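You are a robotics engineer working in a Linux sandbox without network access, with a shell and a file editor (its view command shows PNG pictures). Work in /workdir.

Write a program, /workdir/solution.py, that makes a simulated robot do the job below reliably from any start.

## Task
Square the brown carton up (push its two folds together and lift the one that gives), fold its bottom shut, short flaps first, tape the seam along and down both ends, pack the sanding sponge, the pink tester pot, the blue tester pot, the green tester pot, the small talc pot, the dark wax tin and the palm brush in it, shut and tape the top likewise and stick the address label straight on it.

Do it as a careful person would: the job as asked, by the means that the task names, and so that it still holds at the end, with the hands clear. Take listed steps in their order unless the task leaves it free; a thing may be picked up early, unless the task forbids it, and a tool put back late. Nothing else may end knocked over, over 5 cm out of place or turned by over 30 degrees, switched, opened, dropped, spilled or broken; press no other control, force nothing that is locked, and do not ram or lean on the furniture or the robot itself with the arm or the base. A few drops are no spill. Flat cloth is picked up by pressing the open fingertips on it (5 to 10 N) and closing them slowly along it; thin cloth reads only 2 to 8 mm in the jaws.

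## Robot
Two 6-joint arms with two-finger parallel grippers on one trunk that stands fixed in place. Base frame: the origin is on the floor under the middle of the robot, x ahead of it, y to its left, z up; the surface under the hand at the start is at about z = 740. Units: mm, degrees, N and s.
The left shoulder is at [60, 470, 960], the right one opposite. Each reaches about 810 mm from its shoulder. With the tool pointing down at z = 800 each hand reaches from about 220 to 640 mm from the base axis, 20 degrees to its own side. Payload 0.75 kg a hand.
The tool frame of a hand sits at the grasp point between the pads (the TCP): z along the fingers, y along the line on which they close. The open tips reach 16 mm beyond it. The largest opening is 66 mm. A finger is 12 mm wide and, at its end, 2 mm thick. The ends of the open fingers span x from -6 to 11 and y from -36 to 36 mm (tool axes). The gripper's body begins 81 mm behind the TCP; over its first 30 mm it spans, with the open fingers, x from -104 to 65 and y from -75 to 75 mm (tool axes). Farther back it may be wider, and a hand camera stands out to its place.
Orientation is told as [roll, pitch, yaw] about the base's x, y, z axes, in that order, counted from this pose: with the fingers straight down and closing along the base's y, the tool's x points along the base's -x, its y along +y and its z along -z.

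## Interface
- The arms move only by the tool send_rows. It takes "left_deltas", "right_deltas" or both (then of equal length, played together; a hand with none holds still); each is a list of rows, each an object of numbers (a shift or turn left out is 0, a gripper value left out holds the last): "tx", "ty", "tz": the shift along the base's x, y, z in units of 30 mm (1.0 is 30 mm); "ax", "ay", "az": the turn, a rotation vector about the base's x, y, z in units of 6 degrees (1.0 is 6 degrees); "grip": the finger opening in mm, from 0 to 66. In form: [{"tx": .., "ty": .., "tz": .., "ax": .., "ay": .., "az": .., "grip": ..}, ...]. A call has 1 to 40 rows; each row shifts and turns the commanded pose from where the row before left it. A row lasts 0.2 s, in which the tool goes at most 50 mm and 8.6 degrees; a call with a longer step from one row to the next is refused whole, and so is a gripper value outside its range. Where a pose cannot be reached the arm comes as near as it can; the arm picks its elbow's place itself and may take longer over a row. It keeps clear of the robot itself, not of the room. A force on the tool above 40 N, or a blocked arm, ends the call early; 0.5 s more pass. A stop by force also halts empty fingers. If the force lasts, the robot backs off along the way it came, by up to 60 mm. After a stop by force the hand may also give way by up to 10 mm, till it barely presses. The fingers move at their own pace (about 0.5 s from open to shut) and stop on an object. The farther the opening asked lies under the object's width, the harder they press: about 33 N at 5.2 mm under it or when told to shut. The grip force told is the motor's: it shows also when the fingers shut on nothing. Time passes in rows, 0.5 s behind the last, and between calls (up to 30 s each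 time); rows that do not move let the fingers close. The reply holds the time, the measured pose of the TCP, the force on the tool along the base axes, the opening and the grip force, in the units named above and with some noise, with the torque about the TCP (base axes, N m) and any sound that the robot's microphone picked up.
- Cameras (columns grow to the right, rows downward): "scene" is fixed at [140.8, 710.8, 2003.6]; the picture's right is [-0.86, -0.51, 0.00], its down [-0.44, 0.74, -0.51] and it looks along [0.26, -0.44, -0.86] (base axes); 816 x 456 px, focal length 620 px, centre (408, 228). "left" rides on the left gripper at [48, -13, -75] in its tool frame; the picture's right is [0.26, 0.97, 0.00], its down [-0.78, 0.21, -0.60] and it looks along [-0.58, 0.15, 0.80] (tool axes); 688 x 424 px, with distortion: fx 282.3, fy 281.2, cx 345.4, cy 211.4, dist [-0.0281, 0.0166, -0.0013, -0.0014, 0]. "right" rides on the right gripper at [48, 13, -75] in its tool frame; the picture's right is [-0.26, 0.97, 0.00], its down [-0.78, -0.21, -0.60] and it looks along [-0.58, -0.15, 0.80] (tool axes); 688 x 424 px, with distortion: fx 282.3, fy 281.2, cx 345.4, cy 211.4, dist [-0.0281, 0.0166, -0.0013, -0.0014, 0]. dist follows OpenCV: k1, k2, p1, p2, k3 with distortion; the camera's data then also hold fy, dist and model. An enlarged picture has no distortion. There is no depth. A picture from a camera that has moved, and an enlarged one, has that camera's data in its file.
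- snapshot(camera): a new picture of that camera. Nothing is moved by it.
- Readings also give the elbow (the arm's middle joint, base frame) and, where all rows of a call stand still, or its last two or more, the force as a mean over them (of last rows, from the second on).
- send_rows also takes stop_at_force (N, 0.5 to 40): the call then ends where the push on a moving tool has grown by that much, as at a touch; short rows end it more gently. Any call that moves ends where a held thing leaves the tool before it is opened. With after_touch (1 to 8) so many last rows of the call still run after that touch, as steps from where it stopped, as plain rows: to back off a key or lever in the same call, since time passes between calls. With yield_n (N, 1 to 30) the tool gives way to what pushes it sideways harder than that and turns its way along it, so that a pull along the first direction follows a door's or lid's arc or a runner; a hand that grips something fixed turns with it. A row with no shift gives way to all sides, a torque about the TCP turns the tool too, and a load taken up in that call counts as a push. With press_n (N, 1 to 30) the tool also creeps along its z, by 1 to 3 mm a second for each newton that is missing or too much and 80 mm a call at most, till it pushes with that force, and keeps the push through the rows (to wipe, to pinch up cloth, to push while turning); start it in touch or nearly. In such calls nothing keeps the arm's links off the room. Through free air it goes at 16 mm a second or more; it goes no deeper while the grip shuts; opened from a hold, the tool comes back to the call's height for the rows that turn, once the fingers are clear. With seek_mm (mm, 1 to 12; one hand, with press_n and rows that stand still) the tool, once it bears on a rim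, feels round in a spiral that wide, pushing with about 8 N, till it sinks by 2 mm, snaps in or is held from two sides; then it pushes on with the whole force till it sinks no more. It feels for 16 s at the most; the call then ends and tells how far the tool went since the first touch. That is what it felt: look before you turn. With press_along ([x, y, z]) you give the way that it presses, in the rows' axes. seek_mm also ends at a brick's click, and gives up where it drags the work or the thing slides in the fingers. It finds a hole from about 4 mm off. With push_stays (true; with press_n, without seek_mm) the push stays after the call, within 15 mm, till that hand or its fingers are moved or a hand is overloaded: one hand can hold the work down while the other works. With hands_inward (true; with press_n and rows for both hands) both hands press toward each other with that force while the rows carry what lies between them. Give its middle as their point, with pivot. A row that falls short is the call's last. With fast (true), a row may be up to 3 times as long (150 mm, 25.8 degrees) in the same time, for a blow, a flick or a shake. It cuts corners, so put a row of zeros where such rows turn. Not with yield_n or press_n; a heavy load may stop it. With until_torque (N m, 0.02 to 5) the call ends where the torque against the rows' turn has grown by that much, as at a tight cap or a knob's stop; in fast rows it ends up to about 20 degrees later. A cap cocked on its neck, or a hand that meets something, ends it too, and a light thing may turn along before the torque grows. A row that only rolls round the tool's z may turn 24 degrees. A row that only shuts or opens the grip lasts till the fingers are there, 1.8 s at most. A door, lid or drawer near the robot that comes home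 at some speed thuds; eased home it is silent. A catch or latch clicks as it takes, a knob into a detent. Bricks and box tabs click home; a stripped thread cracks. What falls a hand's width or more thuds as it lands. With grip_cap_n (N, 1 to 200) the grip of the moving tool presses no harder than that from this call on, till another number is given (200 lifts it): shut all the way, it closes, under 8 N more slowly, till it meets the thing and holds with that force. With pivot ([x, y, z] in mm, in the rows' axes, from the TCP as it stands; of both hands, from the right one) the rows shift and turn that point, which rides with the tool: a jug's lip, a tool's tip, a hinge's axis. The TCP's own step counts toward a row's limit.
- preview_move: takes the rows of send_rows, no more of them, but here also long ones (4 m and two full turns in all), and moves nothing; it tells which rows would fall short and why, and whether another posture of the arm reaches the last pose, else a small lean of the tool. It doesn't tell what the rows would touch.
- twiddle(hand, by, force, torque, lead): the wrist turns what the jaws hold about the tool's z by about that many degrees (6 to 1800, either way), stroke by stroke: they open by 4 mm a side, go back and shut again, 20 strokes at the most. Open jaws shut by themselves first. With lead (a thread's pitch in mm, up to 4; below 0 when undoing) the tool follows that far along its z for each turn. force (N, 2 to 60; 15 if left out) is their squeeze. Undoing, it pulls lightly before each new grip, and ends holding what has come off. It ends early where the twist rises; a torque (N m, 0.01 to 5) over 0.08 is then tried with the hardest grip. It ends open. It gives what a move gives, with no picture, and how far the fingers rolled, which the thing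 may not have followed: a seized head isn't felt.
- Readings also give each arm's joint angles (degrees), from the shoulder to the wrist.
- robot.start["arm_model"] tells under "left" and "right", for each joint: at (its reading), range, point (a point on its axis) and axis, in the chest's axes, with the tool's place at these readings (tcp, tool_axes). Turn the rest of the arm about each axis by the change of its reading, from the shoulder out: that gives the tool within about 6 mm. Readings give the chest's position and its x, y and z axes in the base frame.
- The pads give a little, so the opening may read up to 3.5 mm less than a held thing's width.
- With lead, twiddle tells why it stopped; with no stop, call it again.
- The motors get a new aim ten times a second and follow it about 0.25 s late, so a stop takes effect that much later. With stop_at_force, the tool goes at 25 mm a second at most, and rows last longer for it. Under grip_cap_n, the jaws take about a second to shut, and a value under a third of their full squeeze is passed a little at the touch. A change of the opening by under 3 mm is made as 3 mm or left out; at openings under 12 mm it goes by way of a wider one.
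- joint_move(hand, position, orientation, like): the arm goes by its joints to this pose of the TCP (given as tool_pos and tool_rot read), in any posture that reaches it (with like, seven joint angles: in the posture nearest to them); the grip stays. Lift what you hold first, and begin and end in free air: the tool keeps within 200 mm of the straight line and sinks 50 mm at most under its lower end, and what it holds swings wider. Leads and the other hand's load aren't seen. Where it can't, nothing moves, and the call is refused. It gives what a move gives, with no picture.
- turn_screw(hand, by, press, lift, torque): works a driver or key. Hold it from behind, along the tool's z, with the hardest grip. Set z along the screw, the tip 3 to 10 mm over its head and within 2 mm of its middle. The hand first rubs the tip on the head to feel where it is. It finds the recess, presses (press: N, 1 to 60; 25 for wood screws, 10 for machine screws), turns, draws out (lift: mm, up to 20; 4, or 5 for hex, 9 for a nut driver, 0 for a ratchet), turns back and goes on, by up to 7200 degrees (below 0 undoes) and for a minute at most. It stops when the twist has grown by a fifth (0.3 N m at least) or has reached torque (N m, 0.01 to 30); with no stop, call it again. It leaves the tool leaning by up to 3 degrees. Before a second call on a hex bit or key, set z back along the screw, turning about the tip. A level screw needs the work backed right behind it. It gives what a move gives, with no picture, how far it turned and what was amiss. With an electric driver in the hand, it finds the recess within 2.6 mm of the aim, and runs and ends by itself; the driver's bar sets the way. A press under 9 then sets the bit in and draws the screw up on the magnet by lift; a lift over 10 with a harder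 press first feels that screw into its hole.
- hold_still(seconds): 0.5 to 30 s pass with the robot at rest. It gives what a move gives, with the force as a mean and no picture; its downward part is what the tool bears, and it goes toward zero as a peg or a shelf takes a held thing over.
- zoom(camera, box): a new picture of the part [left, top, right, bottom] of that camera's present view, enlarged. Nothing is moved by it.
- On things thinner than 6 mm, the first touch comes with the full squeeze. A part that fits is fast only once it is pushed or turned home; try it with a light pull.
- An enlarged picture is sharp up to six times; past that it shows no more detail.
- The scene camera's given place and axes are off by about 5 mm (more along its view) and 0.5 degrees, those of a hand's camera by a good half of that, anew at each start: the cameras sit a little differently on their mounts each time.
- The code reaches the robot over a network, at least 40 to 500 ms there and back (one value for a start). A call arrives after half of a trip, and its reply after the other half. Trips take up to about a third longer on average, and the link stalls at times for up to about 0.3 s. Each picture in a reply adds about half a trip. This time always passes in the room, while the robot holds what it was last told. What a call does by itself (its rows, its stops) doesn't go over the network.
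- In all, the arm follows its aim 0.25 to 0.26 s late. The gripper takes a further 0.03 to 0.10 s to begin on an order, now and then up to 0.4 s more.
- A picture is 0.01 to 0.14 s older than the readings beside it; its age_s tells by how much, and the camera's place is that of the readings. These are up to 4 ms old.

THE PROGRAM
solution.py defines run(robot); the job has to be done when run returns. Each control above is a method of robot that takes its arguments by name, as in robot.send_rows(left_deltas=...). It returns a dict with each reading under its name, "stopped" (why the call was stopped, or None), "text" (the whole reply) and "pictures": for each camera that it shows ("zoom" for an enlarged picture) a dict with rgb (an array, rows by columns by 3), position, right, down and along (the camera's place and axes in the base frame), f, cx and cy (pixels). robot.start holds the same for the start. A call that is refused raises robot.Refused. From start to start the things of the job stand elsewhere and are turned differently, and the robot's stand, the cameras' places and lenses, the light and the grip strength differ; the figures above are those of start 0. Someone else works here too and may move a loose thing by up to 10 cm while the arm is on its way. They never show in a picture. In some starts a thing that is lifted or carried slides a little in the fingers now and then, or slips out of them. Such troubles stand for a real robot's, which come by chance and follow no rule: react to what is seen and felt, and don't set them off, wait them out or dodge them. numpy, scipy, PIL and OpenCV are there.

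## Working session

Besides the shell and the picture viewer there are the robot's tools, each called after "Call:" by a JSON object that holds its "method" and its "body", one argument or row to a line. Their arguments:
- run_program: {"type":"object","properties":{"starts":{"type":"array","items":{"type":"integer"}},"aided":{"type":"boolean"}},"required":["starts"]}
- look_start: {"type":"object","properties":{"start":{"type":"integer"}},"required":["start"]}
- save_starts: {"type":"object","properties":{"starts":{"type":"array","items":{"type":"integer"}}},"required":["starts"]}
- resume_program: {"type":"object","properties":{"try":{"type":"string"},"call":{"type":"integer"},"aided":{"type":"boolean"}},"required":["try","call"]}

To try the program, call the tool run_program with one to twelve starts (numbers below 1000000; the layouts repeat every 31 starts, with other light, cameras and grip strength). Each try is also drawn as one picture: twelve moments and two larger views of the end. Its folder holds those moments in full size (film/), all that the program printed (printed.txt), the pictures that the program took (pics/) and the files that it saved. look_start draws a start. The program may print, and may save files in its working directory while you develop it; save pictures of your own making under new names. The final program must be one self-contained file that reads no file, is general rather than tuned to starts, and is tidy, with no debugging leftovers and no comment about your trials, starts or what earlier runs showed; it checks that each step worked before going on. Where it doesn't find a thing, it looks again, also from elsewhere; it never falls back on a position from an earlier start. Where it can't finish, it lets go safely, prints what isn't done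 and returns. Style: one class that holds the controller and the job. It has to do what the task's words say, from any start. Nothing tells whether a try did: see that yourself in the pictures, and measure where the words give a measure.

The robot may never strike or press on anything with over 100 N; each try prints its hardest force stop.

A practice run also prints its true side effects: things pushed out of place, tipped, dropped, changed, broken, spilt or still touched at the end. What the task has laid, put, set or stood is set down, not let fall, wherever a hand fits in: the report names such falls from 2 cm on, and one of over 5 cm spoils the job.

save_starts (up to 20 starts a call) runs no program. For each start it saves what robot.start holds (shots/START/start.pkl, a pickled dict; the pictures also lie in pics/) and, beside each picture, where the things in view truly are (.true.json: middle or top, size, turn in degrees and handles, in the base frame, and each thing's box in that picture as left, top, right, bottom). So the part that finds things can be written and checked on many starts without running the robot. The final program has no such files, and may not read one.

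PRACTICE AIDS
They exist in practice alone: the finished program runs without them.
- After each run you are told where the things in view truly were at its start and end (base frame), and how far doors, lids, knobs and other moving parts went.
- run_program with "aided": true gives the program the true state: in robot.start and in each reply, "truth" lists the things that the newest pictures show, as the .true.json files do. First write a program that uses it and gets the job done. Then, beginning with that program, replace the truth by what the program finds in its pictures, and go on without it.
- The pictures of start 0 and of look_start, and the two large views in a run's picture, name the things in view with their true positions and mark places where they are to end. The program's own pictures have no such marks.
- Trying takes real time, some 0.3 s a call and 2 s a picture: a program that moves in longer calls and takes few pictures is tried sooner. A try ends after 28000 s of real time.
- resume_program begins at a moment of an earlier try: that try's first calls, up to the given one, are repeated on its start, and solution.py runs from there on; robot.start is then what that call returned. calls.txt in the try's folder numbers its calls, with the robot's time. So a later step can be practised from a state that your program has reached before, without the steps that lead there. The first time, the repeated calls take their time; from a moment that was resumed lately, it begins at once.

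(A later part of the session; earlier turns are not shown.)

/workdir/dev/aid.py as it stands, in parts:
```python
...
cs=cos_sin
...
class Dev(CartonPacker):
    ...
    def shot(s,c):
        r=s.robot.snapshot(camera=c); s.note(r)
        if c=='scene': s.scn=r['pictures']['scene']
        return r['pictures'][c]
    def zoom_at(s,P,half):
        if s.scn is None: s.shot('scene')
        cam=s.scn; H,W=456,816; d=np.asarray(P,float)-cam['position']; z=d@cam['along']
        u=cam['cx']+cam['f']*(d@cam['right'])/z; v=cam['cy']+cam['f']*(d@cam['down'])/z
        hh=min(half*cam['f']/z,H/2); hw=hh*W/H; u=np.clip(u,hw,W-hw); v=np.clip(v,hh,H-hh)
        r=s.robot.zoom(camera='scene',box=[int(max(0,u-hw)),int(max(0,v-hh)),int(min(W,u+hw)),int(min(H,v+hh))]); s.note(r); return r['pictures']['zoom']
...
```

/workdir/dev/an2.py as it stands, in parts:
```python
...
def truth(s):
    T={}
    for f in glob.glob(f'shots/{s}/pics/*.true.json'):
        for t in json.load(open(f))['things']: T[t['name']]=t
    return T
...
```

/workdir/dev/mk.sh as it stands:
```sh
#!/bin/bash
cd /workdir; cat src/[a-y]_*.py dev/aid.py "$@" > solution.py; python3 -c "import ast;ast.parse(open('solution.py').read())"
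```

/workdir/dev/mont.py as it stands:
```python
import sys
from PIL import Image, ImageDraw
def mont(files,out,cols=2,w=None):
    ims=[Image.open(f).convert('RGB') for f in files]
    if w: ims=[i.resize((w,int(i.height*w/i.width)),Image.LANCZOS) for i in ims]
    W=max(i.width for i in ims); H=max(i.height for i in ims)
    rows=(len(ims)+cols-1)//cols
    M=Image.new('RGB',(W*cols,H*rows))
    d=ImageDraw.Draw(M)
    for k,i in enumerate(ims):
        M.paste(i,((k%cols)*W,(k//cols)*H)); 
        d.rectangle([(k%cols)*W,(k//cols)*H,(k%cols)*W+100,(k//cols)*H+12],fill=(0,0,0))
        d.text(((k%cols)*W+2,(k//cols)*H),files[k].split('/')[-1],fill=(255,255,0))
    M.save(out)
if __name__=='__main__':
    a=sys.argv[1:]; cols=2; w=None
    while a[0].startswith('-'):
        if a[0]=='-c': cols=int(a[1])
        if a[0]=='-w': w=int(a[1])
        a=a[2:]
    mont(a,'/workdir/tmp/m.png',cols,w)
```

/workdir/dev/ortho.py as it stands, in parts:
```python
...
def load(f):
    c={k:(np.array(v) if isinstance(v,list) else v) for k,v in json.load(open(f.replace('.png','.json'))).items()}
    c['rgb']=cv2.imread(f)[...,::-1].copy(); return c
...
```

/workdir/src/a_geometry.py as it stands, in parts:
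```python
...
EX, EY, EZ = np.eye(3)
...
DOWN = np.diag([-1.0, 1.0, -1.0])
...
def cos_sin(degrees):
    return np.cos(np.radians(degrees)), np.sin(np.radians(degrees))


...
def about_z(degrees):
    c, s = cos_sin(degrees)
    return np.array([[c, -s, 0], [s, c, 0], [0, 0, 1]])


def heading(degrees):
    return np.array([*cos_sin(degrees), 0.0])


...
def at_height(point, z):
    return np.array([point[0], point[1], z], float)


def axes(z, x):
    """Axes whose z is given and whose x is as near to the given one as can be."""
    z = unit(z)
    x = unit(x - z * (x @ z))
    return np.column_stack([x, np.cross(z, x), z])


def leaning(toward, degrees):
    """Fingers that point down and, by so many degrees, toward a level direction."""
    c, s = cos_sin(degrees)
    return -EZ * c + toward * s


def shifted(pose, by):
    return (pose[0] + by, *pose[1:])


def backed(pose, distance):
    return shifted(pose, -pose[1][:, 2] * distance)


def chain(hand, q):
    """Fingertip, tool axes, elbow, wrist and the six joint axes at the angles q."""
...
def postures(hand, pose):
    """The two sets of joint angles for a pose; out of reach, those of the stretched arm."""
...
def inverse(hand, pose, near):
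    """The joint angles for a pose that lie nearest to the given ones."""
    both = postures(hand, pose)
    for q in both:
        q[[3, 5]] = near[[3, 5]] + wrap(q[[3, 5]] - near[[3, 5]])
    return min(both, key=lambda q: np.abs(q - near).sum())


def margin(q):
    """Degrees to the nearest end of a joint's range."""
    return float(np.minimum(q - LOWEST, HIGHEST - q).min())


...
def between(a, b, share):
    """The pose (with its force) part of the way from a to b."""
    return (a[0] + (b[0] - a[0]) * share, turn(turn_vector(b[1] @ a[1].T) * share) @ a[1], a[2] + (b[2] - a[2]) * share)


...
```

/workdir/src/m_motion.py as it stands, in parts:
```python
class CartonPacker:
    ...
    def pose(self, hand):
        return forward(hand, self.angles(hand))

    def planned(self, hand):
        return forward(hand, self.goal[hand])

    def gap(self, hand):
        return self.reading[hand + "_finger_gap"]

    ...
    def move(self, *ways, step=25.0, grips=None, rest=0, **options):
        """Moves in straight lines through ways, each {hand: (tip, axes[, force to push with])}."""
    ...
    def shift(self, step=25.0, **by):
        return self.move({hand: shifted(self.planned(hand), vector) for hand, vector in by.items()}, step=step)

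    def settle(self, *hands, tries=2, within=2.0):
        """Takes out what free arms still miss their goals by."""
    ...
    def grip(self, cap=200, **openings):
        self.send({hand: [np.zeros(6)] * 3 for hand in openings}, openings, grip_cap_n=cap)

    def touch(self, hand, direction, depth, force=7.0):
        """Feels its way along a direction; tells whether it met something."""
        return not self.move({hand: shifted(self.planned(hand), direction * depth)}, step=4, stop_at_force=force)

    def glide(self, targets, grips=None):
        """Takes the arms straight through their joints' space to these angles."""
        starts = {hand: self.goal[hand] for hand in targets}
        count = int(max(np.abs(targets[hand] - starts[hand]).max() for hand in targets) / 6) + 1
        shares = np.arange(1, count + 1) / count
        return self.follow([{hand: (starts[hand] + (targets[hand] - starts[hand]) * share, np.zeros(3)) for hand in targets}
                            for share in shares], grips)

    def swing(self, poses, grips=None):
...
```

View /workdir/tmp/m.png

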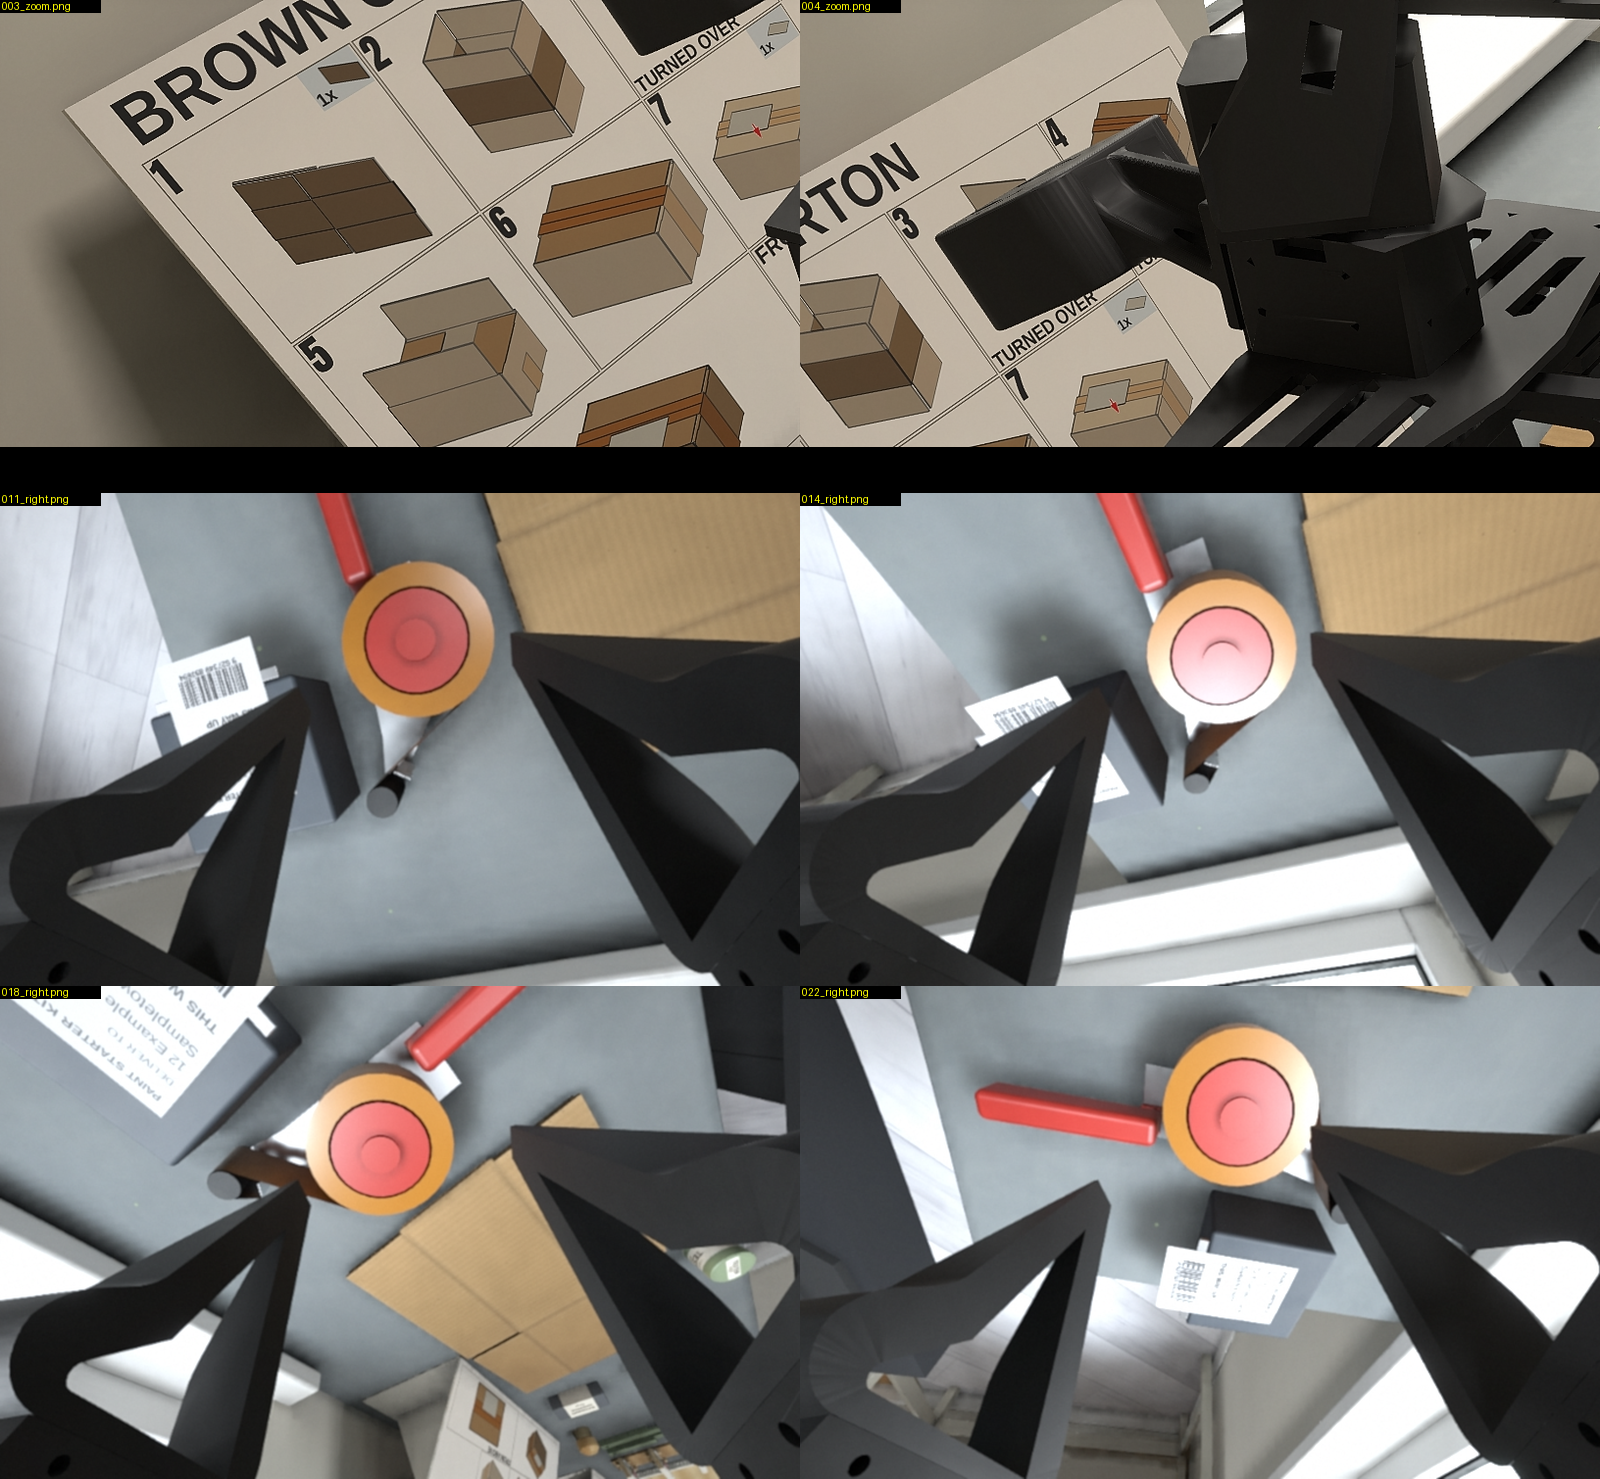

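```bash
cd /workdir; cat dev/an2.py | head -40; cat > tmp/t.py <<'E'
import sys; sys.path.insert(0,'dev')
exec(open('src/a_geometry.py').read())
from an2 import truth
np.set_printoptions(precision=0,suppress=True,linewidth=200)
for s in range(20):
    T=truth(s); print(s,np.array(T['address label']['centre'][:2]),T['address label']['yaw'],np.array(T['brown carton inside']['top'][:2]),T['brown carton inside']['yaw'])
def gunpose(P,s,lam,beta,cam,GX=-195):
    c,sn=cos_sin(lam); X=-EZ*c-s*sn; Y=-s*c+EZ*sn; G=np.column_stack([X,Y,np.cross(X,Y)])
    cb,sb=cos_sin(beta); Rt=axes(np.array([sb,0,-cb]),cam*np.array([cb,0,sb]))
    return P+G@(np.array([GX,33,0])+Rt[:,2]*20),G@Rt
def path(c,b,beta,cam,H=858):
    s=heading(b); W=[(-140,-55,0),(-137,0,0),(-120,12,5),(-60,12,20),(0,12,30),(60,12,40),(120,12,50),(137,0,52),(137,-55,52),(145,-55,20)]
    return [gunpose(np.array([*c,H])+s*a+EZ*z,s,l,beta,cam) for a,z,l in W]
for beta in (0,20,35):
  for cam in (1,-1):
    for b in (110,125,140,160,180):
      out=[]
      for c in ((380,-30),(400,50)):
        best=None
        for H in (858,936):
          P=path(c,b,beta,cam,H); res=[]
          for q in postures('right',P[0]):
            Q=[q]
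            for a,e in zip(P,P[1:]):
                for k in (1,2,3): Q.append(inverse('right',between((*a,0*EZ),(*e,0*EZ),k/3),Q[-1]))
            Q=np.array(Q); w=np.array([chain('right',q)[3] for q in Q])
            res.append((min(margin(q) for q in Q),np.abs(Q[:,4]).min(),Q[:,2].min(),w[:,2].min()))
          out.append(np.array(max(res)))
      print(beta,cam,b,*out)
E
python3 tmp/t.py
```

```text
import sys,pickle,json,cv2,glob; sys.path.insert(0,'dev')
import numpy as np
def proj(c,P):
    d=P-c['position']; z=d@c['along']
    return np.stack([c['cx']+c['f']*(d@c['right'])/z,c['cy']+c['f']*(d@c['down'])/z],-1)
def ortho(c,z,x0,x1,y0,y1,res=2):
    xs=np.arange(x1,x0,-res); ys=np.arange(y1,y0,-res)
    P=np.stack(np.broadcast_arrays(xs[:,None],ys[None,:],z),-1).astype(float)
    uv=proj(c,P).astype(np.float32)
    return cv2.remap(c['rgb'],uv[...,0],uv[...,1],cv2.INTER_LINEAR)
def truth(s):
    T={}
    for f in glob.glob(f'shots/{s}/pics/*.true.json'):
        for t in json.load(open(f))['things']: T[t['name']]=t
    return T
if __name__=='__main__':
  ims=[]
  for s in range(20):
    st=pickle.load(open(f'shots/{s}/start.pkl','rb')); T=truth(s)
    i=T['brown carton inside']; a=np.radians(i['yaw']); u=np.array([np.cos(a),np.sin(a)]); v=np.array([-u[1],u[0]])
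    c=np.array(i['top'][:2])+49.5*v
    im=ortho(st['pictures']['scene'],742.,100,760,-620,660,3.2)
    L=T['address label']['centre']
    out=f"{s:2d} c {c.round()} yaw {i['yaw']} c-L {(c-L[:2]).round()} "
    for k,t in T.items():
        if 'size' in t and 'centre' in t and t['centre'][2]<770 and 'carton' not in k and ('pot' in k or 'tin' in k or 'brush' in k or 'sponge' in k or 'gun' in k):
            d=np.array(t['centre'][:2])-c; U,V=d@u,d@v
            if U>-215 or 'gun' in k: out+=f" {k.split()[-1]}({U:.0f},{V:.0f})"+(f"y{t['yaw']}" if 'gun' in k else '')
    print(out)
    cv2.putText(im,str(s),(5,20),0,0.7,(255,255,0),2); ims.append(im)
  M=np.vstack([np.hstack(ims[i:i+4]) for i in range(0,20,4)])
  cv2.imwrite('tmp/m.png',M[...,::-1])
0 [ 571. -461.] -91.0 [417.  35.] -84.0
1 [ 436. -512.] -93.0 [339.  -3.] -76.0
2 [ 451. -512.] -91.0 [296. -11.] -78.0
3 [ 471. -411.] -90.0 [369. 105.] -86.0
4 [ 444. -463.] -89.0 [297.  23.] -75.0
5 [ 497. -366.] -90.0 [374. 145.] -92.0
6 [ 447. -517.] -94.0 [242. -32.] -68.0
7 [ 472. -310.] -90.0 [321. 205.] -94.0
8 [ 472. -360.] -90.0 [328. 137.] -81.0
9 [ 518. -369.] -87.0 [377. 139.] -87.0
10 [ 532. -421.] -84.0 [338.  89.] -76.0
11 [ 530. -466.] -96.0 [362.  20.] -82.0
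12 [ 544. -362.] -90.0 [383. 135.] -85.0
13 [ 572. -360.] -90.0 [447. 155.] -90.0
14 [ 522. -360.] -90.0 [397. 155.] -90.0
15 [ 544. -372.] -92.0 [360. 128.] -74.0
16 [ 519. -465.] -90.0 [406.  32.] -88.0
17 [ 487. -414.] -87.0 [269.  94.] -83.0
18 [ 473. -468.] -85.0 [374.  50.] -89.0
19 [ 401. -413.] -95.0 [230.  67.] -74.0
0 1 110 [ -7.  50.  17. 949.] [  -3.   38.   17. 1024.] [ -7.  49.  17. 951.] [  -3.   41.   17. 1017.]
0 1 125 [ 15.  39.  60. 949.] [  22.   24.   55. 1027.] [ -7.  36.  17. 949.] [  -3.   24.   17. 1024.]
0 1 140 [ 29.  37.  91. 949.] [  38.   23.   87. 1027.] [ 16.  31.  63. 949.] [  23.   18.   58. 1027.]
0 1 160 [ 36.  42.  90. 949.] [  43.   27.   84. 1027.] [ 26.  34.  72. 949.] [  33.   22.   64. 1027.]
0 1 180 [ 19.  54.  58. 949.] [  25.   37.   49. 1027.] [ -3.  48.  17. 949.] [  -3.   35.   17. 1027.]
0 -1 110 [ -7.  50.  17. 949.] [  -3.   38.   17. 1024.] [ -7.  49.  17. 951.] [  -3.   41.   17. 1017.]
0 -1 125 [ -4.  39.  60. 949.] [  -4.   24.   55. 1027.] [ -7.  36.  17. 949.] [  -3.   24.   17. 1024.]
0 -1 140 [-62.  37.  91. 949.] [ -71.   23.   87. 1027.] [-71.  31.  63. 949.] [ -82.   18.   58. 1027.]
0 -1 160 [-31.  42.  90. 949.] [ -38.   27.   84. 1027.] [-31.  34.  72. 949.] [ -39.   22.   64. 1027.]
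0 -1 180 [  7.  54.  58. 949.] [  10.   37.   49. 1027.] [ -3.  48.  17. 949.] [  -3.   35.   17. 1027.]
20 1 110 [ -3.  26.  17. 987.] [  -3.   25.   17. 1055.] [ -4.  31.  17. 984.] [  -3.   30.   17. 1045.]
20 1 125 [ -3.   8.  17. 990.] [  -3.    1.   17. 1068.] [ -3.   9.  17. 987.] [  -3.    8.   17. 1055.]
20 1 140 [ 27.   6.  75. 990.] [  34.   10.   68. 1068.] [  8.   2.  35. 990.] [  -3.   13.   17. 1068.]
20 1 160 [ 41.  10.  82. 990.] [  46.    4.   72. 1068.] [ 30.   4.  62. 990.] [  28.   10.   48. 1068.]
20 1 180 [ 23.  22.  48. 990.] [   5.    7.   25. 1068.] [ -3.  18.  17. 990.] [  -3.    6.   17. 1068.]
20 -1 110 [ -3.  26.  17. 987.] [  -3.   25.   17. 1055.] [ -4.  31.  17. 984.] [  -3.   30.   17. 1045.]
20 -1 125 [ -3.   8.  17. 990.] [ -72.    1.   17. 1068.] [ -3.   9.  17. 987.] [  -3.    8.   17. 1055.]
20 -1 140 [-96.   6.  75. 990.] [ -79.   10.   68. 1068.] [  8.   2.  35. 990.] [ -63.   13.   17. 1068.]
20 -1 160 [-73.  10.  82. 990.] [ -94.    4.   72. 1068.] [-78.   4.  62. 990.] [ -76.   10.   48. 1068.]
20 -1 180 [-33.  22.  48. 990.] [ -52.    7.   25. 1068.] [-30.  18.  17. 990.] [ -48.    6.   17. 1068.]
35 1 110 [  -3.   21.   17. 1009.] [  -3.   30.   17. 1072.] [  -3.   28.   17. 1004.] [  -3.   36.   17. 1061.]
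35 1 125 [  -3.    7.   17. 1015.] [  -3.   21.   17. 1086.] [  -3.   14.   17. 1009.] [  -3.   26.   17. 1072.]
35 1 140 [  21.   20.   55. 1018.] [  23.   30.   43. 1096.] [  -3.   20.   17. 1016.] [  -3.   32.   17. 1088.]
35 1 160 [  41.   14.   71. 1018.] [  36.   28.   56. 1096.] [  25.   21.   45. 1018.] [  -3.   33.   17. 1096.]
35 1 180 [   7.    2.   27. 1018.] [  -3.   12.   17. 1096.] [  -3.    6.   17. 1018.] [  -3.   13.   17. 1096.]
35 -1 110 [  -3.   21.   17. 1009.] [  -3.   30.   17. 1072.] [  -3.   28.   17. 1004.] [  -3.   36.   17. 1061.]
35 -1 125 [  -3.    7.   17. 1015.] [  -3.   21.   17. 1086.] [  -3.   14.   17. 1009.] [  -3.   26.   17. 1072.]
35 -1 140 [ -67.   20.   55. 1018.] [ -52.   30.   43. 1096.] [ -51.   20.   17. 1016.] [ -37.   32.   17. 1088.]
35 -1 160 [ -74.   14.   71. 1018.] [ -55.   28.   56. 1096.] [ -60.   21.   45. 1018.] [ -44.   33.   17. 1096.]
35 -1 180 [   7.    2.   27. 1018.] [ -68.   12.   17. 1096.] [-116.    6.   17. 1018.] [ -63.   13.   17. 1096.]
```

```bash
cd /workdir; cat > dev/e.py <<'E'
def gun_axes(s,lam):
    c,sn=cs(lam); X=-EZ*c-s*sn; Y=-s*c+EZ*sn; return np.column_stack([X,Y,np.cross(X,Y)])
def run(robot):
    x=Dev(robot,1200)
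    x.swing({'left':(np.array([330,560,1030.]),DOWN),'right':(np.array([330,-560,1030.]),DOWN)}); x.shot('scene')
    g=x.truth['red tape gun']; print(g); beta=30 if g['centre'][0]>405 else 0
    G0=about_z(g['yaw']); P0=np.array(g['centre'])-G0@[-141,50,0]
    cb,sb=cs(beta); Rt=axes(np.array([sb,0,-cb]),np.array([cb,0,sb])); tg=np.array([-205 if beta else -200,33,0])+Rt[:,2]*20/cb
    def hp(P,G): return (P+G@tg,G@Rt)
    def look(tag,P=None,half=230):
        x.zoom_at(x.pose('right')[0]-EZ*80 if P is None else P,half); t=x.fresh.get('red tape gun',{})
        tip,R=x.pose('right'); G=R@Rt.T; P=tip-G@tg
        loc=lambda p:G.T@(np.array(p)-P)
        print(tag,'t',x.reading['time_s'],'roller',P,'err',tip-x.planned('right')[0],'F',x.reading['right_contact_force'],'T',x.reading['right_wrist_torque'],'gap',x.gap('right'),
              *(['c',loc(t['centre']),'h',loc(t['handles'][0]),t['yaw'],t['tilt']] if t else []),[(k,v) for k,v in x.fresh.items() if 'tape' in k and 'gun' not in k])
    grasp=hp(P0,G0)
    top=shifted(backed(grasp,70),EZ*60)
    q=[q for q in postures('right',top)]; print(q)
    x.swing({'right':top},{'right':50}); x.move({'right':backed(grasp,60)}); x.settle('right'); x.shot('right')
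    x.move({'right':backed(grasp,10)},step=10); x.settle('right'); x.touch('right',-EZ,25); x.shift(right=EZ*5); x.grip(right=0); look('gripped')
    x.load['right']=(3.5,Rt.T@(np.array([-120,50,0])-tg))
    x.shift(step=10,right=EZ*40); x.settle('right'); x.reading=robot.hold_still(seconds=2); look('lifted')
    x.shift(right=EZ*100); x.settle('right'); x.reading=robot.hold_still(seconds=2);look('high')
    s=heading(155); c=np.array(x.truth['brown carton']['centre']); yaw=x.truth['brown carton']['yaw']; u=heading(yaw)
    S=at_height(c+u*170,765)
    a=hp(S-s*100+EZ*90,gun_axes(s,10)); qs=postures('right',a); print(qs,x.goal['right'])
    x.glide({'right':max(qs,key=margin)}); x.settle('right'); look('upright'); x.shot('right')
    L=(at_height(c-u*60,790),axes(leaning(u,25),-u))
    x.swing({'left':shifted(L,EZ*60)},{'left':40}); x.move({'left':L}); x.touch('left',-EZ,60); x.move({'left':(*x.planned('left'),-EZ*15)}); x.shot('left')
    G=gun_axes(s,10); x.move({'right':hp(S-s*100+EZ*25,G)}); x.settle('right'); print(x.touch('right',-EZ,50,6)); look('touch')
    z=(x.pose('right')[0]-G@tg)[2]
    def at(a,dz=0,lam=10,F=0): return {'right':(*hp(at_height(S+s*a,z+dz),gun_axes(s,lam)),-EZ*F)}
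    x.move(at(-100,F=8),rest=3); look('press')
    for a in (-70,-30,30):
        x.move(at(a,F=8),step=8); look(a)
    x.shot('left')
    for dz,a,lam in ((15,30,10),(30,35,10),(30,35,-15),(30,35,-35),(30,45,-45),(50,60,-45),(90,80,-20)):
        x.move(at(a,dz,lam),step=6); look((dz,a,lam))
        if dz==30 and a==35: x.shot('left')
    x.shot('left'); x.shot('scene'); print(x.fresh.keys())
E
dev/mk.sh dev/e.py
```

```text
(no output)
```

Call:
{"method": "run_program", "body": {
  "starts": [9,5],
  "aided": true
}}

```text
start 9: the program crashed; ended at 6 s after 3 calls; force stops 0; side effects: none; picture: runs/036_start9/film.png
truly, at the start (base frame, mm): brown carton middle [427.0, 141.0, 742.0], turned -87.0 degrees; sanding sponge middle [427.0, 377.0, 752.0], turned 69.0 degrees; brown carton inside top [377.0, 139.0, 828.0], turned -87.0 degrees; pink tester pot middle [332.0, 340.0, 762.0], turned -96.0 degrees; blue tester pot middle [435.0, 478.0, 762.0], turned 137.0 degrees; green tester pot middle [331.0, 558.0, 762.0], turned 155.0 degrees; small talc pot middle [517.0, 519.0, 762.0], turned -69.0 degrees; dark wax tin middle [302.0, 414.0, 753.0], turned -56.0 degrees; palm brush middle [270.0, 278.0, 761.0], turned 70.0 degrees; address label middle [518.0, -369.0, 815.0], turned -87.0 degrees; brown carton back bottom flap middle [337.0, -34.0, 752.0], turned to 0.0 degrees (shut 90.0, open 0.0); brown carton front bottom flap middle [328.0, 136.0, 742.0], turned to 0.0 degrees (shut 90.0, open 0.0); brown carton left bottom flap middle [330.0, 171.0, 749.0], turned to 0.0 degrees (shut 90.0, open 0.0); brown carton back wall middle [436.0, -28.0, 752.0], turned to 178.0 degrees (shut 90.0, open 0.0); brown carton left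 wall middle [425.0, 176.0, 749.0], turned to 2.0 degrees (shut 90.0, open 0.0); brown carton back top flap middle [534.0, -23.0, 752.0], turned to 0.0 degrees (shut 90.0, open 0.0)
truly, at the end (base frame, mm): brown carton middle [427.0, 141.0, 742.0], turned -87.0 degrees; sanding sponge middle [427.0, 377.0, 752.0], turned 69.0 degrees; brown carton inside top [377.0, 139.0, 828.0], turned -87.0 degrees; pink tester pot middle [332.0, 340.0, 762.0], turned -96.0 degrees; blue tester pot middle [435.0, 478.0, 762.0], turned 137.0 degrees; green tester pot middle [331.0, 558.0, 762.0], turned 155.0 degrees; small talc pot middle [517.0, 519.0, 762.0], turned -69.0 degrees; dark wax tin middle [302.0, 414.0, 753.0], turned -56.0 degrees; palm brush middle [270.0, 278.0, 761.0], turned 70.0 degrees; address label middle [518.0, -369.0, 815.0], turned -87.0 degrees; cross rail middle [462.0, 624.0, 746.0], turned 0.0 degrees; cross rail middle [462.0, 680.0, 746.0], turned 0.0 degrees; rose apron middle [355.0, 790.0, 766.0], turned -90.0 degrees; rose apron middle [425.0, 790.0, 766.0], turned -90.0 degrees; label feeder middle [544.0, -368.0, 777.0], turned -87.0 degrees; rose apron middle [495.0, 790.0, 766.0], turned -90.0 degrees
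truly, parts that move: brown carton back bottom flap turns from 90 (shut) to 0 (open) degrees: 0 at the start, 0 to 0 on the way, 0 at the end; brown carton front bottom flap turns from 90 (shut) to 0 (open) degrees: 0 at the start, 0 to 0 on the way, 0 at the end; brown carton left bottom flap turns from 90 (shut) to 0 (open) degrees: 0 at the start, 0 to 0 on the way, 0 at the end; brown carton back wall turns from 90 (shut) to 0 (open) degrees: 178 at the start, 178 to 178 on the way, 178 at the end; brown carton left wall turns from 90 (shut) to 0 (open) degrees: 2 at the start, 2 to 2 on the way, 2 at the end; brown carton back top flap turns from 90 (shut) to 0 (open) degrees: 0 at the start, 0 to 0 on the way, 0 at the end
Traceback (most recent call last):
  File "solution.py", line 372, in run
    g=x.truth['red tape gun']; print(g); beta=30 if g['centre'][0]>405 else 0
      ~~~~~~~^^^^^^^^^^^^^^^^
KeyError: 'red tape gun'

start 5: the program crashed; ended at 7 s after 4 calls; force stops 0; side effects: none; picture: runs/036_start5/film.png
truly, at the start (base frame, mm): brown carton middle [424.0, 143.0, 742.0], turned -92.0 degrees; sanding sponge middle [595.0, 347.0, 752.0], turned -90.0 degrees; brown carton inside top [374.0, 145.0, 828.0], turned -92.0 degrees; pink tester pot middle [493.0, 406.0, 762.0], turned -105.0 degrees; blue tester pot middle [562.0, 497.0, 762.0], turned -78.0 degrees; green tester pot middle [485.0, 318.0, 762.0], turned -160.0 degrees; small talc pot middle [320.0, 479.0, 762.0], turned 58.0 degrees; dark wax tin middle [414.0, 490.0, 753.0], turned -8.0 degrees; palm brush middle [312.0, 332.0, 761.0], turned -15.0 degrees; address label middle [497.0, -366.0, 815.0], turned -90.0 degrees; brown carton back bottom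 flap middle [320.0, -24.0, 752.0], turned to 0.0 degrees (shut 90.0, open 0.0); brown carton front bottom flap middle [325.0, 146.0, 742.0], turned to 0.0 degrees (shut 90.0, open 0.0); brown carton back wall middle [419.0, -26.0, 752.0], turned to 178.0 degrees (shut 90.0, open 0.0); brown carton left bottom flap middle [330.0, 181.0, 749.0], turned to 0.0 degrees (shut 90.0, open 0.0); brown carton left wall middle [425.0, 179.0, 749.0], turned to 2.0 degrees (shut 90.0, open 0.0); cross rail middle [462.0, 624.0, 746.0], turned 0.0 degrees
truly, at the end (base frame, mm): brown carton middle [424.0, 143.0, 742.0], turned -92.0 degrees; sanding sponge middle [595.0, 347.0, 752.0], turned -90.0 degrees; brown carton inside top [374.0, 145.0, 828.0], turned -92.0 degrees; pink tester pot middle [493.0, 406.0, 762.0], turned -105.0 degrees; blue tester pot middle [562.0, 497.0, 762.0], turned -78.0 degrees; green tester pot middle [485.0, 318.0, 762.0], turned -160.0 degrees; small talc pot middle [320.0, 479.0, 762.0], turned 58.0 degrees; dark wax tin middle [414.0, 490.0, 753.0], turned -8.0 degrees; palm brush middle [312.0, 332.0, 761.0], turned -15.0 degrees; address label middle [497.0, -366.0, 815.0], turned -90.0 degrees; cross rail middle [462.0, 624.0, 746.0], turned 0.0 degrees; cross rail middle [462.0, 680.0, 746.0], turned 0.0 degrees; rose apron middle [355.0, 790.0, 766.0], turned -90.0 degrees; rose apron middle [425.0, 790.0, 766.0], turned -90.0 degrees; label feeder middle [523.0, -366.0, 777.0], turned -90.0 degrees; rose apron middle [495.0, 790.0, 766.0], turned -90.0 degrees
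truly, parts that move: brown carton back bottom flap turns from 90 (shut) to 0 (open) degrees: 0 at the start, 0 to 0 on the way, 0 at the end; brown carton front bottom flap turns from 90 (shut) to 0 (open) degrees: 0 at the start, 0 to 0 on the way, 0 at the end; brown carton back wall turns from 90 (shut) to 0 (open) degrees: 178 at the start, 178 to 178 on the way, 178 at the end; brown carton left bottom flap turns from 90 (shut) to 0 (open) degrees: 0 at the start, 0 to 0 on the way, 0 at the end; brown carton left wall turns from 90 (shut) to 0 (open) degrees: 2 at the start, 2 to 2 on the way, 2 at the end
Traceback (most recent call last):
  File "solution.py", line 372, in run
    g=x.truth['red tape gun']; print(g); beta=30 if g['centre'][0]>405 else 0
      ~~~~~~~^^^^^^^^^^^^^^^^
KeyError: 'red tape gun'
```

```bash
cd /workdir; ls runs/036_start9/pics; python3 dev/mont.py -c 2 runs/036_start9/pics/*[1-9]_scene.png runs/036_start5/pics/*[1-9]_scene.png; python3 - <<'E'
import sys; sys.path.insert(0,'dev')
from an2 import truth
for s in range(20):
    T=truth(s); g=T.get('red tape gun'); print(s,g and (g['centre'],g['yaw']))
E
```

```text
000_left.json
000_left.png
000_right.json
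000_right.png
000_scene.json
000_scene.png
004_scene.json
004_scene.png
0 None
1 None
2 None
3 None
4 None
5 None
6 None
7 None
8 None
9 None
10 None
11 None
12 None
13 None
14 None
15 None
16 None
17 None
18 None
19 None
```

View /workdir/tmp/m.png

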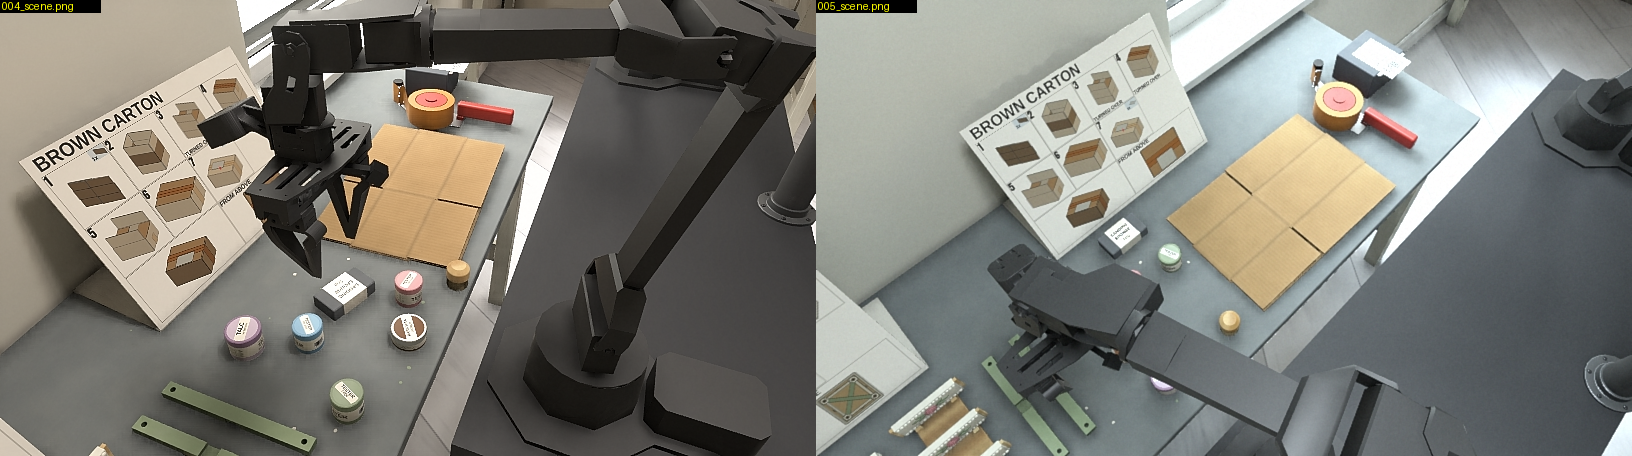

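```bash
cd /workdir; python3 - <<'E'
s=open('dev/e.py').read()
s=s.replace("""    g=x.truth['red tape gun']; print(g); beta=30 if g['centre'][0]>405 else 0
""","""    Lb=np.array(x.truth['address label']['centre']); x.swing({'right':(at_height(Lb+(-90,125,0),930),DOWN@about_z(150))}); x.shot('right'); x.zoom_at(Lb+(-60,140,-40),200)
    g=x.truth.get('red tape gun') or print('guess') or dict(centre=at_height(Lb+(-63,138,0),769),yaw=1); print(g); beta=30 if Lb[0]>505 else 0
""")
open('dev/e.py','w').write(s)
E
dev/mk.sh dev/e.py
```

```text
(no output)
```

Call:
{"method": "run_program", "body": {
  "starts": [9,5],
  "aided": true
}}

```text
start 9: the program ran to its end; ended at 90 s after 68 calls; force stops 0; side effects: kit carton left is still touched; kit gun is still touched; picture: runs/037_start9/film.png
truly, at the start (base frame, mm): brown carton middle [427.0, 141.0, 742.0], turned -87.0 degrees; sanding sponge middle [427.0, 377.0, 752.0], turned 69.0 degrees; brown carton inside top [377.0, 139.0, 828.0], turned -87.0 degrees; pink tester pot middle [332.0, 340.0, 762.0], turned -96.0 degrees; blue tester pot middle [435.0, 478.0, 762.0], turned 137.0 degrees; green tester pot middle [331.0, 558.0, 762.0], turned 155.0 degrees; small talc pot middle [517.0, 519.0, 762.0], turned -69.0 degrees; dark wax tin middle [302.0, 414.0, 753.0], turned -56.0 degrees; palm brush middle [270.0, 278.0, 761.0], turned 70.0 degrees; address label middle [518.0, -369.0, 815.0], turned -87.0 degrees; brown carton back bottom flap middle [337.0, -34.0, 752.0], turned to 0.0 degrees (shut 90.0, open 0.0); brown carton front bottom flap middle [328.0, 136.0, 742.0], turned to 0.0 degrees (shut 90.0, open 0.0); brown carton left bottom flap middle [330.0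, 171.0, 749.0], turned to 0.0 degrees (shut 90.0, open 0.0); brown carton back wall middle [436.0, -28.0, 752.0], turned to 178.0 degrees (shut 90.0, open 0.0); brown carton left wall middle [425.0, 176.0, 749.0], turned to 2.0 degrees (shut 90.0, open 0.0); brown carton back top flap middle [534.0, -23.0, 752.0], turned to 0.0 degrees (shut 90.0, open 0.0)
truly, at the end (base frame, mm): brown carton middle [426.0, 141.0, 742.0], turned -87.0 degrees; sanding sponge middle [427.0, 377.0, 752.0], turned 69.0 degrees; brown carton inside top [377.0, 139.0, 828.0], turned -87.0 degrees; pink tester pot middle [332.0, 340.0, 762.0], turned -96.0 degrees; blue tester pot middle [435.0, 478.0, 762.0], turned 137.0 degrees; green tester pot middle [331.0, 558.0, 762.0], turned 155.0 degrees; small talc pot middle [517.0, 519.0, 762.0], turned -69.0 degrees; dark wax tin middle [302.0, 414.0, 753.0], turned -56.0 degrees; palm brush middle [270.0, 278.0, 761.0], turned 70.0 degrees; address label middle [518.0, -369.0, 815.0], turned -87.0 degrees; brown carton left wall middle [424.0, 177.0, 748.0], turned to 2.0 degrees (shut 90.0, open 0.0); red tape gun middle [461.0, -15.0, 970.0], turned 110.0 degrees; brown carton left bottom flap middle [330.0, 171.0, 748.0], turned to 0.0 degrees (shut 90.0, open 0.0); brown carton left top flap middle [519.0, 182.0, 748.0], turned to 0.0 degrees (shut 90.0, open 0.0); brown carton front bottom flap middle [328.0, 136.0, 742.0], turned to 0.0 degrees (shut 90.0, open 0.0); brown carton front top flap middle [525.0, 147.0, 742.0], turned to 0.0 degrees (shut 90.0, open 0.0)
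truly, parts that move: brown carton back bottom flap turns from 90 (shut) to 0 (open) degrees: 0 at the start, 0 to 0 on the way, 0 at the end; brown carton front bottom flap turns from 90 (shut) to 0 (open) degrees: 0 at the start, 0 to 0 on the way, 0 at the end; brown carton left bottom flap turns from 90 (shut) to 0 (open) degrees: 0 at the start, 0 to 0 on the way, 0 at the end; brown carton back wall turns from 90 (shut) to 0 (open) degrees: 178 at the start, 178 to 178 on the way, 178 at the end; brown carton left wall turns from 90 (shut) to 0 (open) degrees: 2 at the start, 2 to 2 on the way, 2 at the end; brown carton back top flap turns from 90 (shut) to 0 (open) degrees: 0 at the start, 0 to 0 on the way, 0 at the end; brown carton right wall turns from 90 (shut) to 0 (open) degrees: 2 at the start, 2 to 2 on the way, 2 at the end; brown carton right bottom flap turns from 90 (shut) to 0 (open) degrees: -0 at the start, -0 to -0 on the way, -0 at the end
13.7] 44.0 109 []
False
touch t 61.6 roller [534.3 -64.5 753.9] err [ 3.4  2.6 14.4] F [0.7, -0.1, 2.8] T [0.08, 0.2, 0.31] gap 21.7 c [-146.9   49.9  -20.5] h [-234.9   36.    12.2] 44.0 112 []
press t 63.7 roller [530.9 -69.  755.4] err [2.5 1.6 1.2] F [0.7, 0.9, -3.8] T [0.26, -0.01, -0.18] gap 21.7 c [-145.9   49.4  -20.1] h [-234.1   35.6   13.1] 44.0 110 []
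-70 t 65.3 roller [504.  -57.6 755. ] err [1.9 0.2 0.7] F [9.4, 5.9, -1.2] T [0.26, -0.02, 0.23] gap 21.7 c [-147.2   49.9  -20.7] h [-234.6   35.4   13.3] 44.0 111 []
-30 t 67.2 roller [467.2 -41.7 754.8] err [1.8 0.5 0.4] F [8.7, 6.5, -2.5] T [0.25, 0.03, 0.23] gap 21.7 c [-147.6   49.4  -20.7] h [-235.7   35.9   12.7] 43.0 110 []
30 t 69.7 roller [412.4 -17.3 754. ] err [ 1.   0.6 -0.5] F [7.3, 8.3, -4.3] T [0.26, 0.01, 0.23] gap 21.7 c [-148.1   51.1  -22.2] h [-235.3   36.8   11.9] 43.0 111 []
(15, 30, 10) t 71.3 roller [412.9 -12.  773.7] err [2.  3.2 4.5] F [3.5, 2.7, -7.6] T [0.13, 0.23, 0.26] gap 21.7 c [-147.4   50.6  -20.9] h [-235.8   35.9   12.3] 44.0 111 []
(30, 35, 10) t 72.8 roller [408.9  -9.1 789.6] err [1.8 3.6 5.4] F [2.6, 2.6, -7.3] T [0.02, 0.29, 0.2] gap 21.7 c [-145.5   50.1  -20. ] h [-234.1   35.6   12.9] 44.0 110 []
(30, 35, -15) t 76.9 roller [411.1 -10.4 793. ] err [ 1.7  2.  10.8] F [-9.2, -4.7, -2.8] T [-0.17, -0.06, -0.24] gap 21.7 c [-147.5   49.4  -18.7] h [-235.2   34.9   12.9] 101.0 110 []
(30, 35, -35) t 80.3 roller [411.6  -9.9 790.5] err [ 2.2  2.  10.4] F [-11.6, -4.7, -2.4] T [-0.36, -0.17, -0.15] gap 21.7 c [-148.4   48.8  -18.2] h [-236.9   34.8   13.5] 122.0 108 []
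(30, 45, -45) t 82.5 roller [401.1  -5.8 789.5] err [1.9 2.4 9.8] F [-11.6, -4.9, -0.5] T [-0.35, -0.26, -0.11] gap 21.7 c [-149.4   46.9  -18.5] h [-238.    33.6   13.6] 127.0 105 []
(50, 60, -45) t 84.3 roller [384.7  -0.2 802.5] err [1.2 2.7 0.5] F [15.8, 6.3, -11.1] T [-0.1, -0.1, 0.27] gap 21.7 c [-149.1   48.   -17.3] h [-237.2   33.9   13.6] 128.0 104 []
(90, 80, -20) t 89.6 roller [368.   10.6 848. ] err [1.5 4.7 5.2] F [11.6, 8.3, -6.2] T [-0.02, 0.17, 0.22] gap 21.7 c [-146.3   49.8  -17.6] h [-234.7   35.3   14. ] 110.0 109 []
dict_keys(['brown carton', 'sanding sponge', 'brown carton inside', 'pink tester pot', 'blue tester pot', 'green tester pot', 'small talc pot', 'dark wax tin', 'palm brush', 'address label', 'brown carton left wall', 'red tape gun', 'brown carton left bottom flap', 'brown carton left top flap', 'brown carton front bottom flap', 'brown carton front top flap'])

start 5: the program ran to its end; ended at 85 s after 71 calls; force stops 0; side effects: kit carton left is still touched; kit gun is still touched; picture: runs/037_start5/film.png
truly, at the start (base frame, mm): brown carton middle [424.0, 143.0, 742.0], turned -92.0 degrees; sanding sponge middle [595.0, 347.0, 752.0], turned -90.0 degrees; brown carton inside top [374.0, 145.0, 828.0], turned -92.0 degrees; pink tester pot middle [493.0, 406.0, 762.0], turned -105.0 degrees; blue tester pot middle [562.0, 497.0, 762.0], turned -78.0 degrees; green tester pot middle [485.0, 318.0, 762.0], turned -160.0 degrees; small talc pot middle [320.0, 479.0, 762.0], turned 58.0 degrees; dark wax tin middle [414.0, 490.0, 753.0], turned -8.0 degrees; palm brush middle [312.0, 332.0, 761.0], turned -15.0 degrees; address label middle [497.0, -366.0, 815.0], turned -90.0 degrees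; brown carton back bottom flap middle [320.0, -24.0, 752.0], turned to 0.0 degrees (shut 90.0, open 0.0); brown carton front bottom flap middle [325.0, 146.0, 742.0], turned to 0.0 degrees (shut 90.0, open 0.0); brown carton back wall middle [419.0, -26.0, 752.0], turned to 178.0 degrees (shut 90.0, open 0.0); brown carton left bottom flap middle [330.0, 181.0, 749.0], turned to 0.0 degrees (shut 90.0, open 0.0); brown carton left wall middle [425.0, 179.0, 749.0], turned to 2.0 degrees (shut 90.0, open 0.0); cross rail middle [462.0, 624.0, 746.0], turned 0.0 degrees
truly, at the end (base frame, mm): brown carton middle [424.0, 143.0, 742.0], turned -92.0 degrees; sanding sponge middle [595.0, 347.0, 752.0], turned -90.0 degrees; brown carton inside top [374.0, 145.0, 828.0], turned -92.0 degrees; pink tester pot middle [493.0, 406.0, 762.0], turned -105.0 degrees; blue tester pot middle [562.0, 497.0, 762.0], turned -78.0 degrees; green tester pot middle [485.0, 318.0, 762.0], turned -160.0 degrees; small talc pot middle [320.0, 479.0, 762.0], turned 58.0 degrees; dark wax tin middle [414.0, 490.0, 753.0], turned -8.0 degrees; palm brush middle [312.0, 332.0, 761.0], turned -15.0 degrees; address label middle [497.0, -366.0, 815.0], turned -90.0 degrees; brown carton left wall middle [425.0, 179.0, 748.0], turned to 2.0 degrees (shut 90.0, open 0.0); red tape gun middle [432.0, 7.0, 958.0], turned 92.0 degrees; brown carton left bottom flap middle [330.0, 181.0, 748.0], turned to 0.0 degrees (shut 90.0, open 0.0); brown carton left top flap middle [520.0, 176.0, 748.0], turned to 0.0 degrees (shut 90.0, open 0.0); brown carton front bottom flap middle [325.0, 146.0, 742.0], turned to 0.1 degrees (shut 90.0, open 0.0); brown carton front top flap middle [523.0, 141.0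, 742.0], turned to 0.0 degrees (shut 90.0, open 0.0)
truly, parts that move: brown carton back bottom flap turns from 90 (shut) to 0 (open) degrees: 0 at the start, 0 to 0 on the way, 0 at the end; brown carton front bottom flap turns from 90 (shut) to 0 (open) degrees: 0 at the start, 0 to 0.1 on the way, 0.1 at the end; brown carton back wall turns from 90 (shut) to 0 (open) degrees: 178 at the start, 178 to 178 on the way, 178 at the end; brown carton left bottom flap turns from 90 (shut) to 0 (open) degrees: 0 at the start, 0 to 0 on the way, 0 at the end; brown carton left wall turns from 90 (shut) to 0 (open) degrees: 2 at the start, 2 to 2 on the way, 2 at the end; brown carton back top flap turns from 90 (shut) to 0 (open) degrees: 0 at the start, 0 to 0.5 on the way, 0.4 at the end; brown carton right wall turns from 90 (shut) to 0 (open) degrees: 2 at the start, 2 to 2 on the way, 2 at the end; brown carton right bottom flap turns from 90 (shut) to 0 (open) degrees: -0 at the start, -0 to -0 on the way, -0 at the end
9.4 roller [508.1 -69.2 740.4] err [-1.2  0.6  0.4] F [-3.5, -2.2, 0.8] T [-0.42, 0.27, -0.03] gap 21.8 c [-155.4   32.2  -38.2] h [-227.5   20.3   23.8] 58.0 130 []
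press t 61.2 roller [503.8 -72.5 729.7] err [ -2.8  -0.5 -11. ] F [0.4, 0.9, 0.6] T [0.14, 0.1, -0.03] gap 21.8 c [-155.7   32.7  -37.8] h [-227.9   19.4   23.3] 59.0 129 []
-70 t 62.8 roller [476.1 -60.2 727.9] err [ -3.1   0.4 -13. ] F [8.6, 5.9, -8.6] T [-0.07, 0.1, -0.05] gap 21.8 c [-156.7   33.2  -38.7] h [-227.4   21.1   24.2] 60.0 130 []
-30 t 64.4 roller [440.6 -42.6 727.2] err [ -2.6   1.2 -13.7] F [8.2, 6.4, -8.8] T [-0.11, 0.13, 0.03] gap 21.8 c [-157.3   33.7  -39.3] h [-227.1   21.2   24.9] 59.0 130 []
30 t 66.8 roller [386.7 -20.9 726.5] err [ -2.6  -1.2 -14.5] F [6.2, 6.9, -10.7] T [-0.16, 0.17, 0.06] gap 21.8 c [-157.9   35.4  -39.1] h [-227.5   22.7   24.5] 59.0 130 []
(15, 30, 10) t 68.1 roller [385.9 -16.4 749.8] err [-3.3  0.3 -5.9] F [3.1, 4.5, -12.4] T [0.1, 0.13, -0.05] gap 21.8 c [-158.1   35.2  -38.8] h [-228.4   22.4   24.7] 59.0 131 []
(30, 35, 10) t 69.4 roller [383.6 -13.7 765.1] err [-2.2  0.8 -5.6] F [5.0, 4.7, -12.3] T [0.03, 0.03, 0.12] gap 21.8 c [-157.8   34.7  -38. ] h [-228.3   22.    24.5] 59.0 130 []
(30, 35, -15) t 73.1 roller [386.5 -10.9 772.2] err [-2.6  1.7  3.1] F [-8.6, -5.0, 1.0] T [-0.3, 0.15, -0.11] gap 21.8 c [-148.3   29.3  -36. ] h [-222.    17.3   23.2] 87.0 128 []
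(30, 35, -35) t 76.4 roller [391.  -10.8 769.5] err [0.4 1.9 3.2] F [-7.4, -3.5, -0.3] T [-0.38, 0.01, -0.16] gap 21.8 c [-141.9   27.8  -34.6] h [-216.5   16.2   22.9] 104.0 121 []
(30, 45, -45) t 78.1 roller [379.8  -7.4 767.8] err [-1.5  1.4  2.9] F [-8.2, -4.4, 0.7] T [-0.38, 0.04, -0.23] gap 21.8 c [-138.    28.9  -35. ] h [-214.1   17.6   22.6] 109.0 116 []
(50, 60, -45) t 79.8 roller [364.8  -0.6 783.4] err [-0.8  1.1 -4.4] F [10.4, 5.4, -13.4] T [-0.13, -0.18, 0.17] gap 21.8 c [-138.3   28.3  -34.6] h [-213.6   17.1   22. ] 110.0 115 []
(90, 80, -20) t 84.8 roller [348.3   7.6 828.3] err [ 0.6  1.7 -0.8] F [9.0, 6.7, -11.1] T [-0.09, -0.06, 0.14] gap 21.8 c [-147.5   29.   -34.9] h [-221.6   16.9   23.3] 92.0 125 []
dict_keys(['brown carton', 'sanding sponge', 'brown carton inside', 'pink tester pot', 'blue tester pot', 'green tester pot', 'small talc pot', 'dark wax tin', 'palm brush', 'address label', 'brown carton left wall', 'red tape gun', 'brown carton left bottom flap', 'brown carton left top flap', 'brown carton front bottom flap', 'brown carton front top flap'])
```

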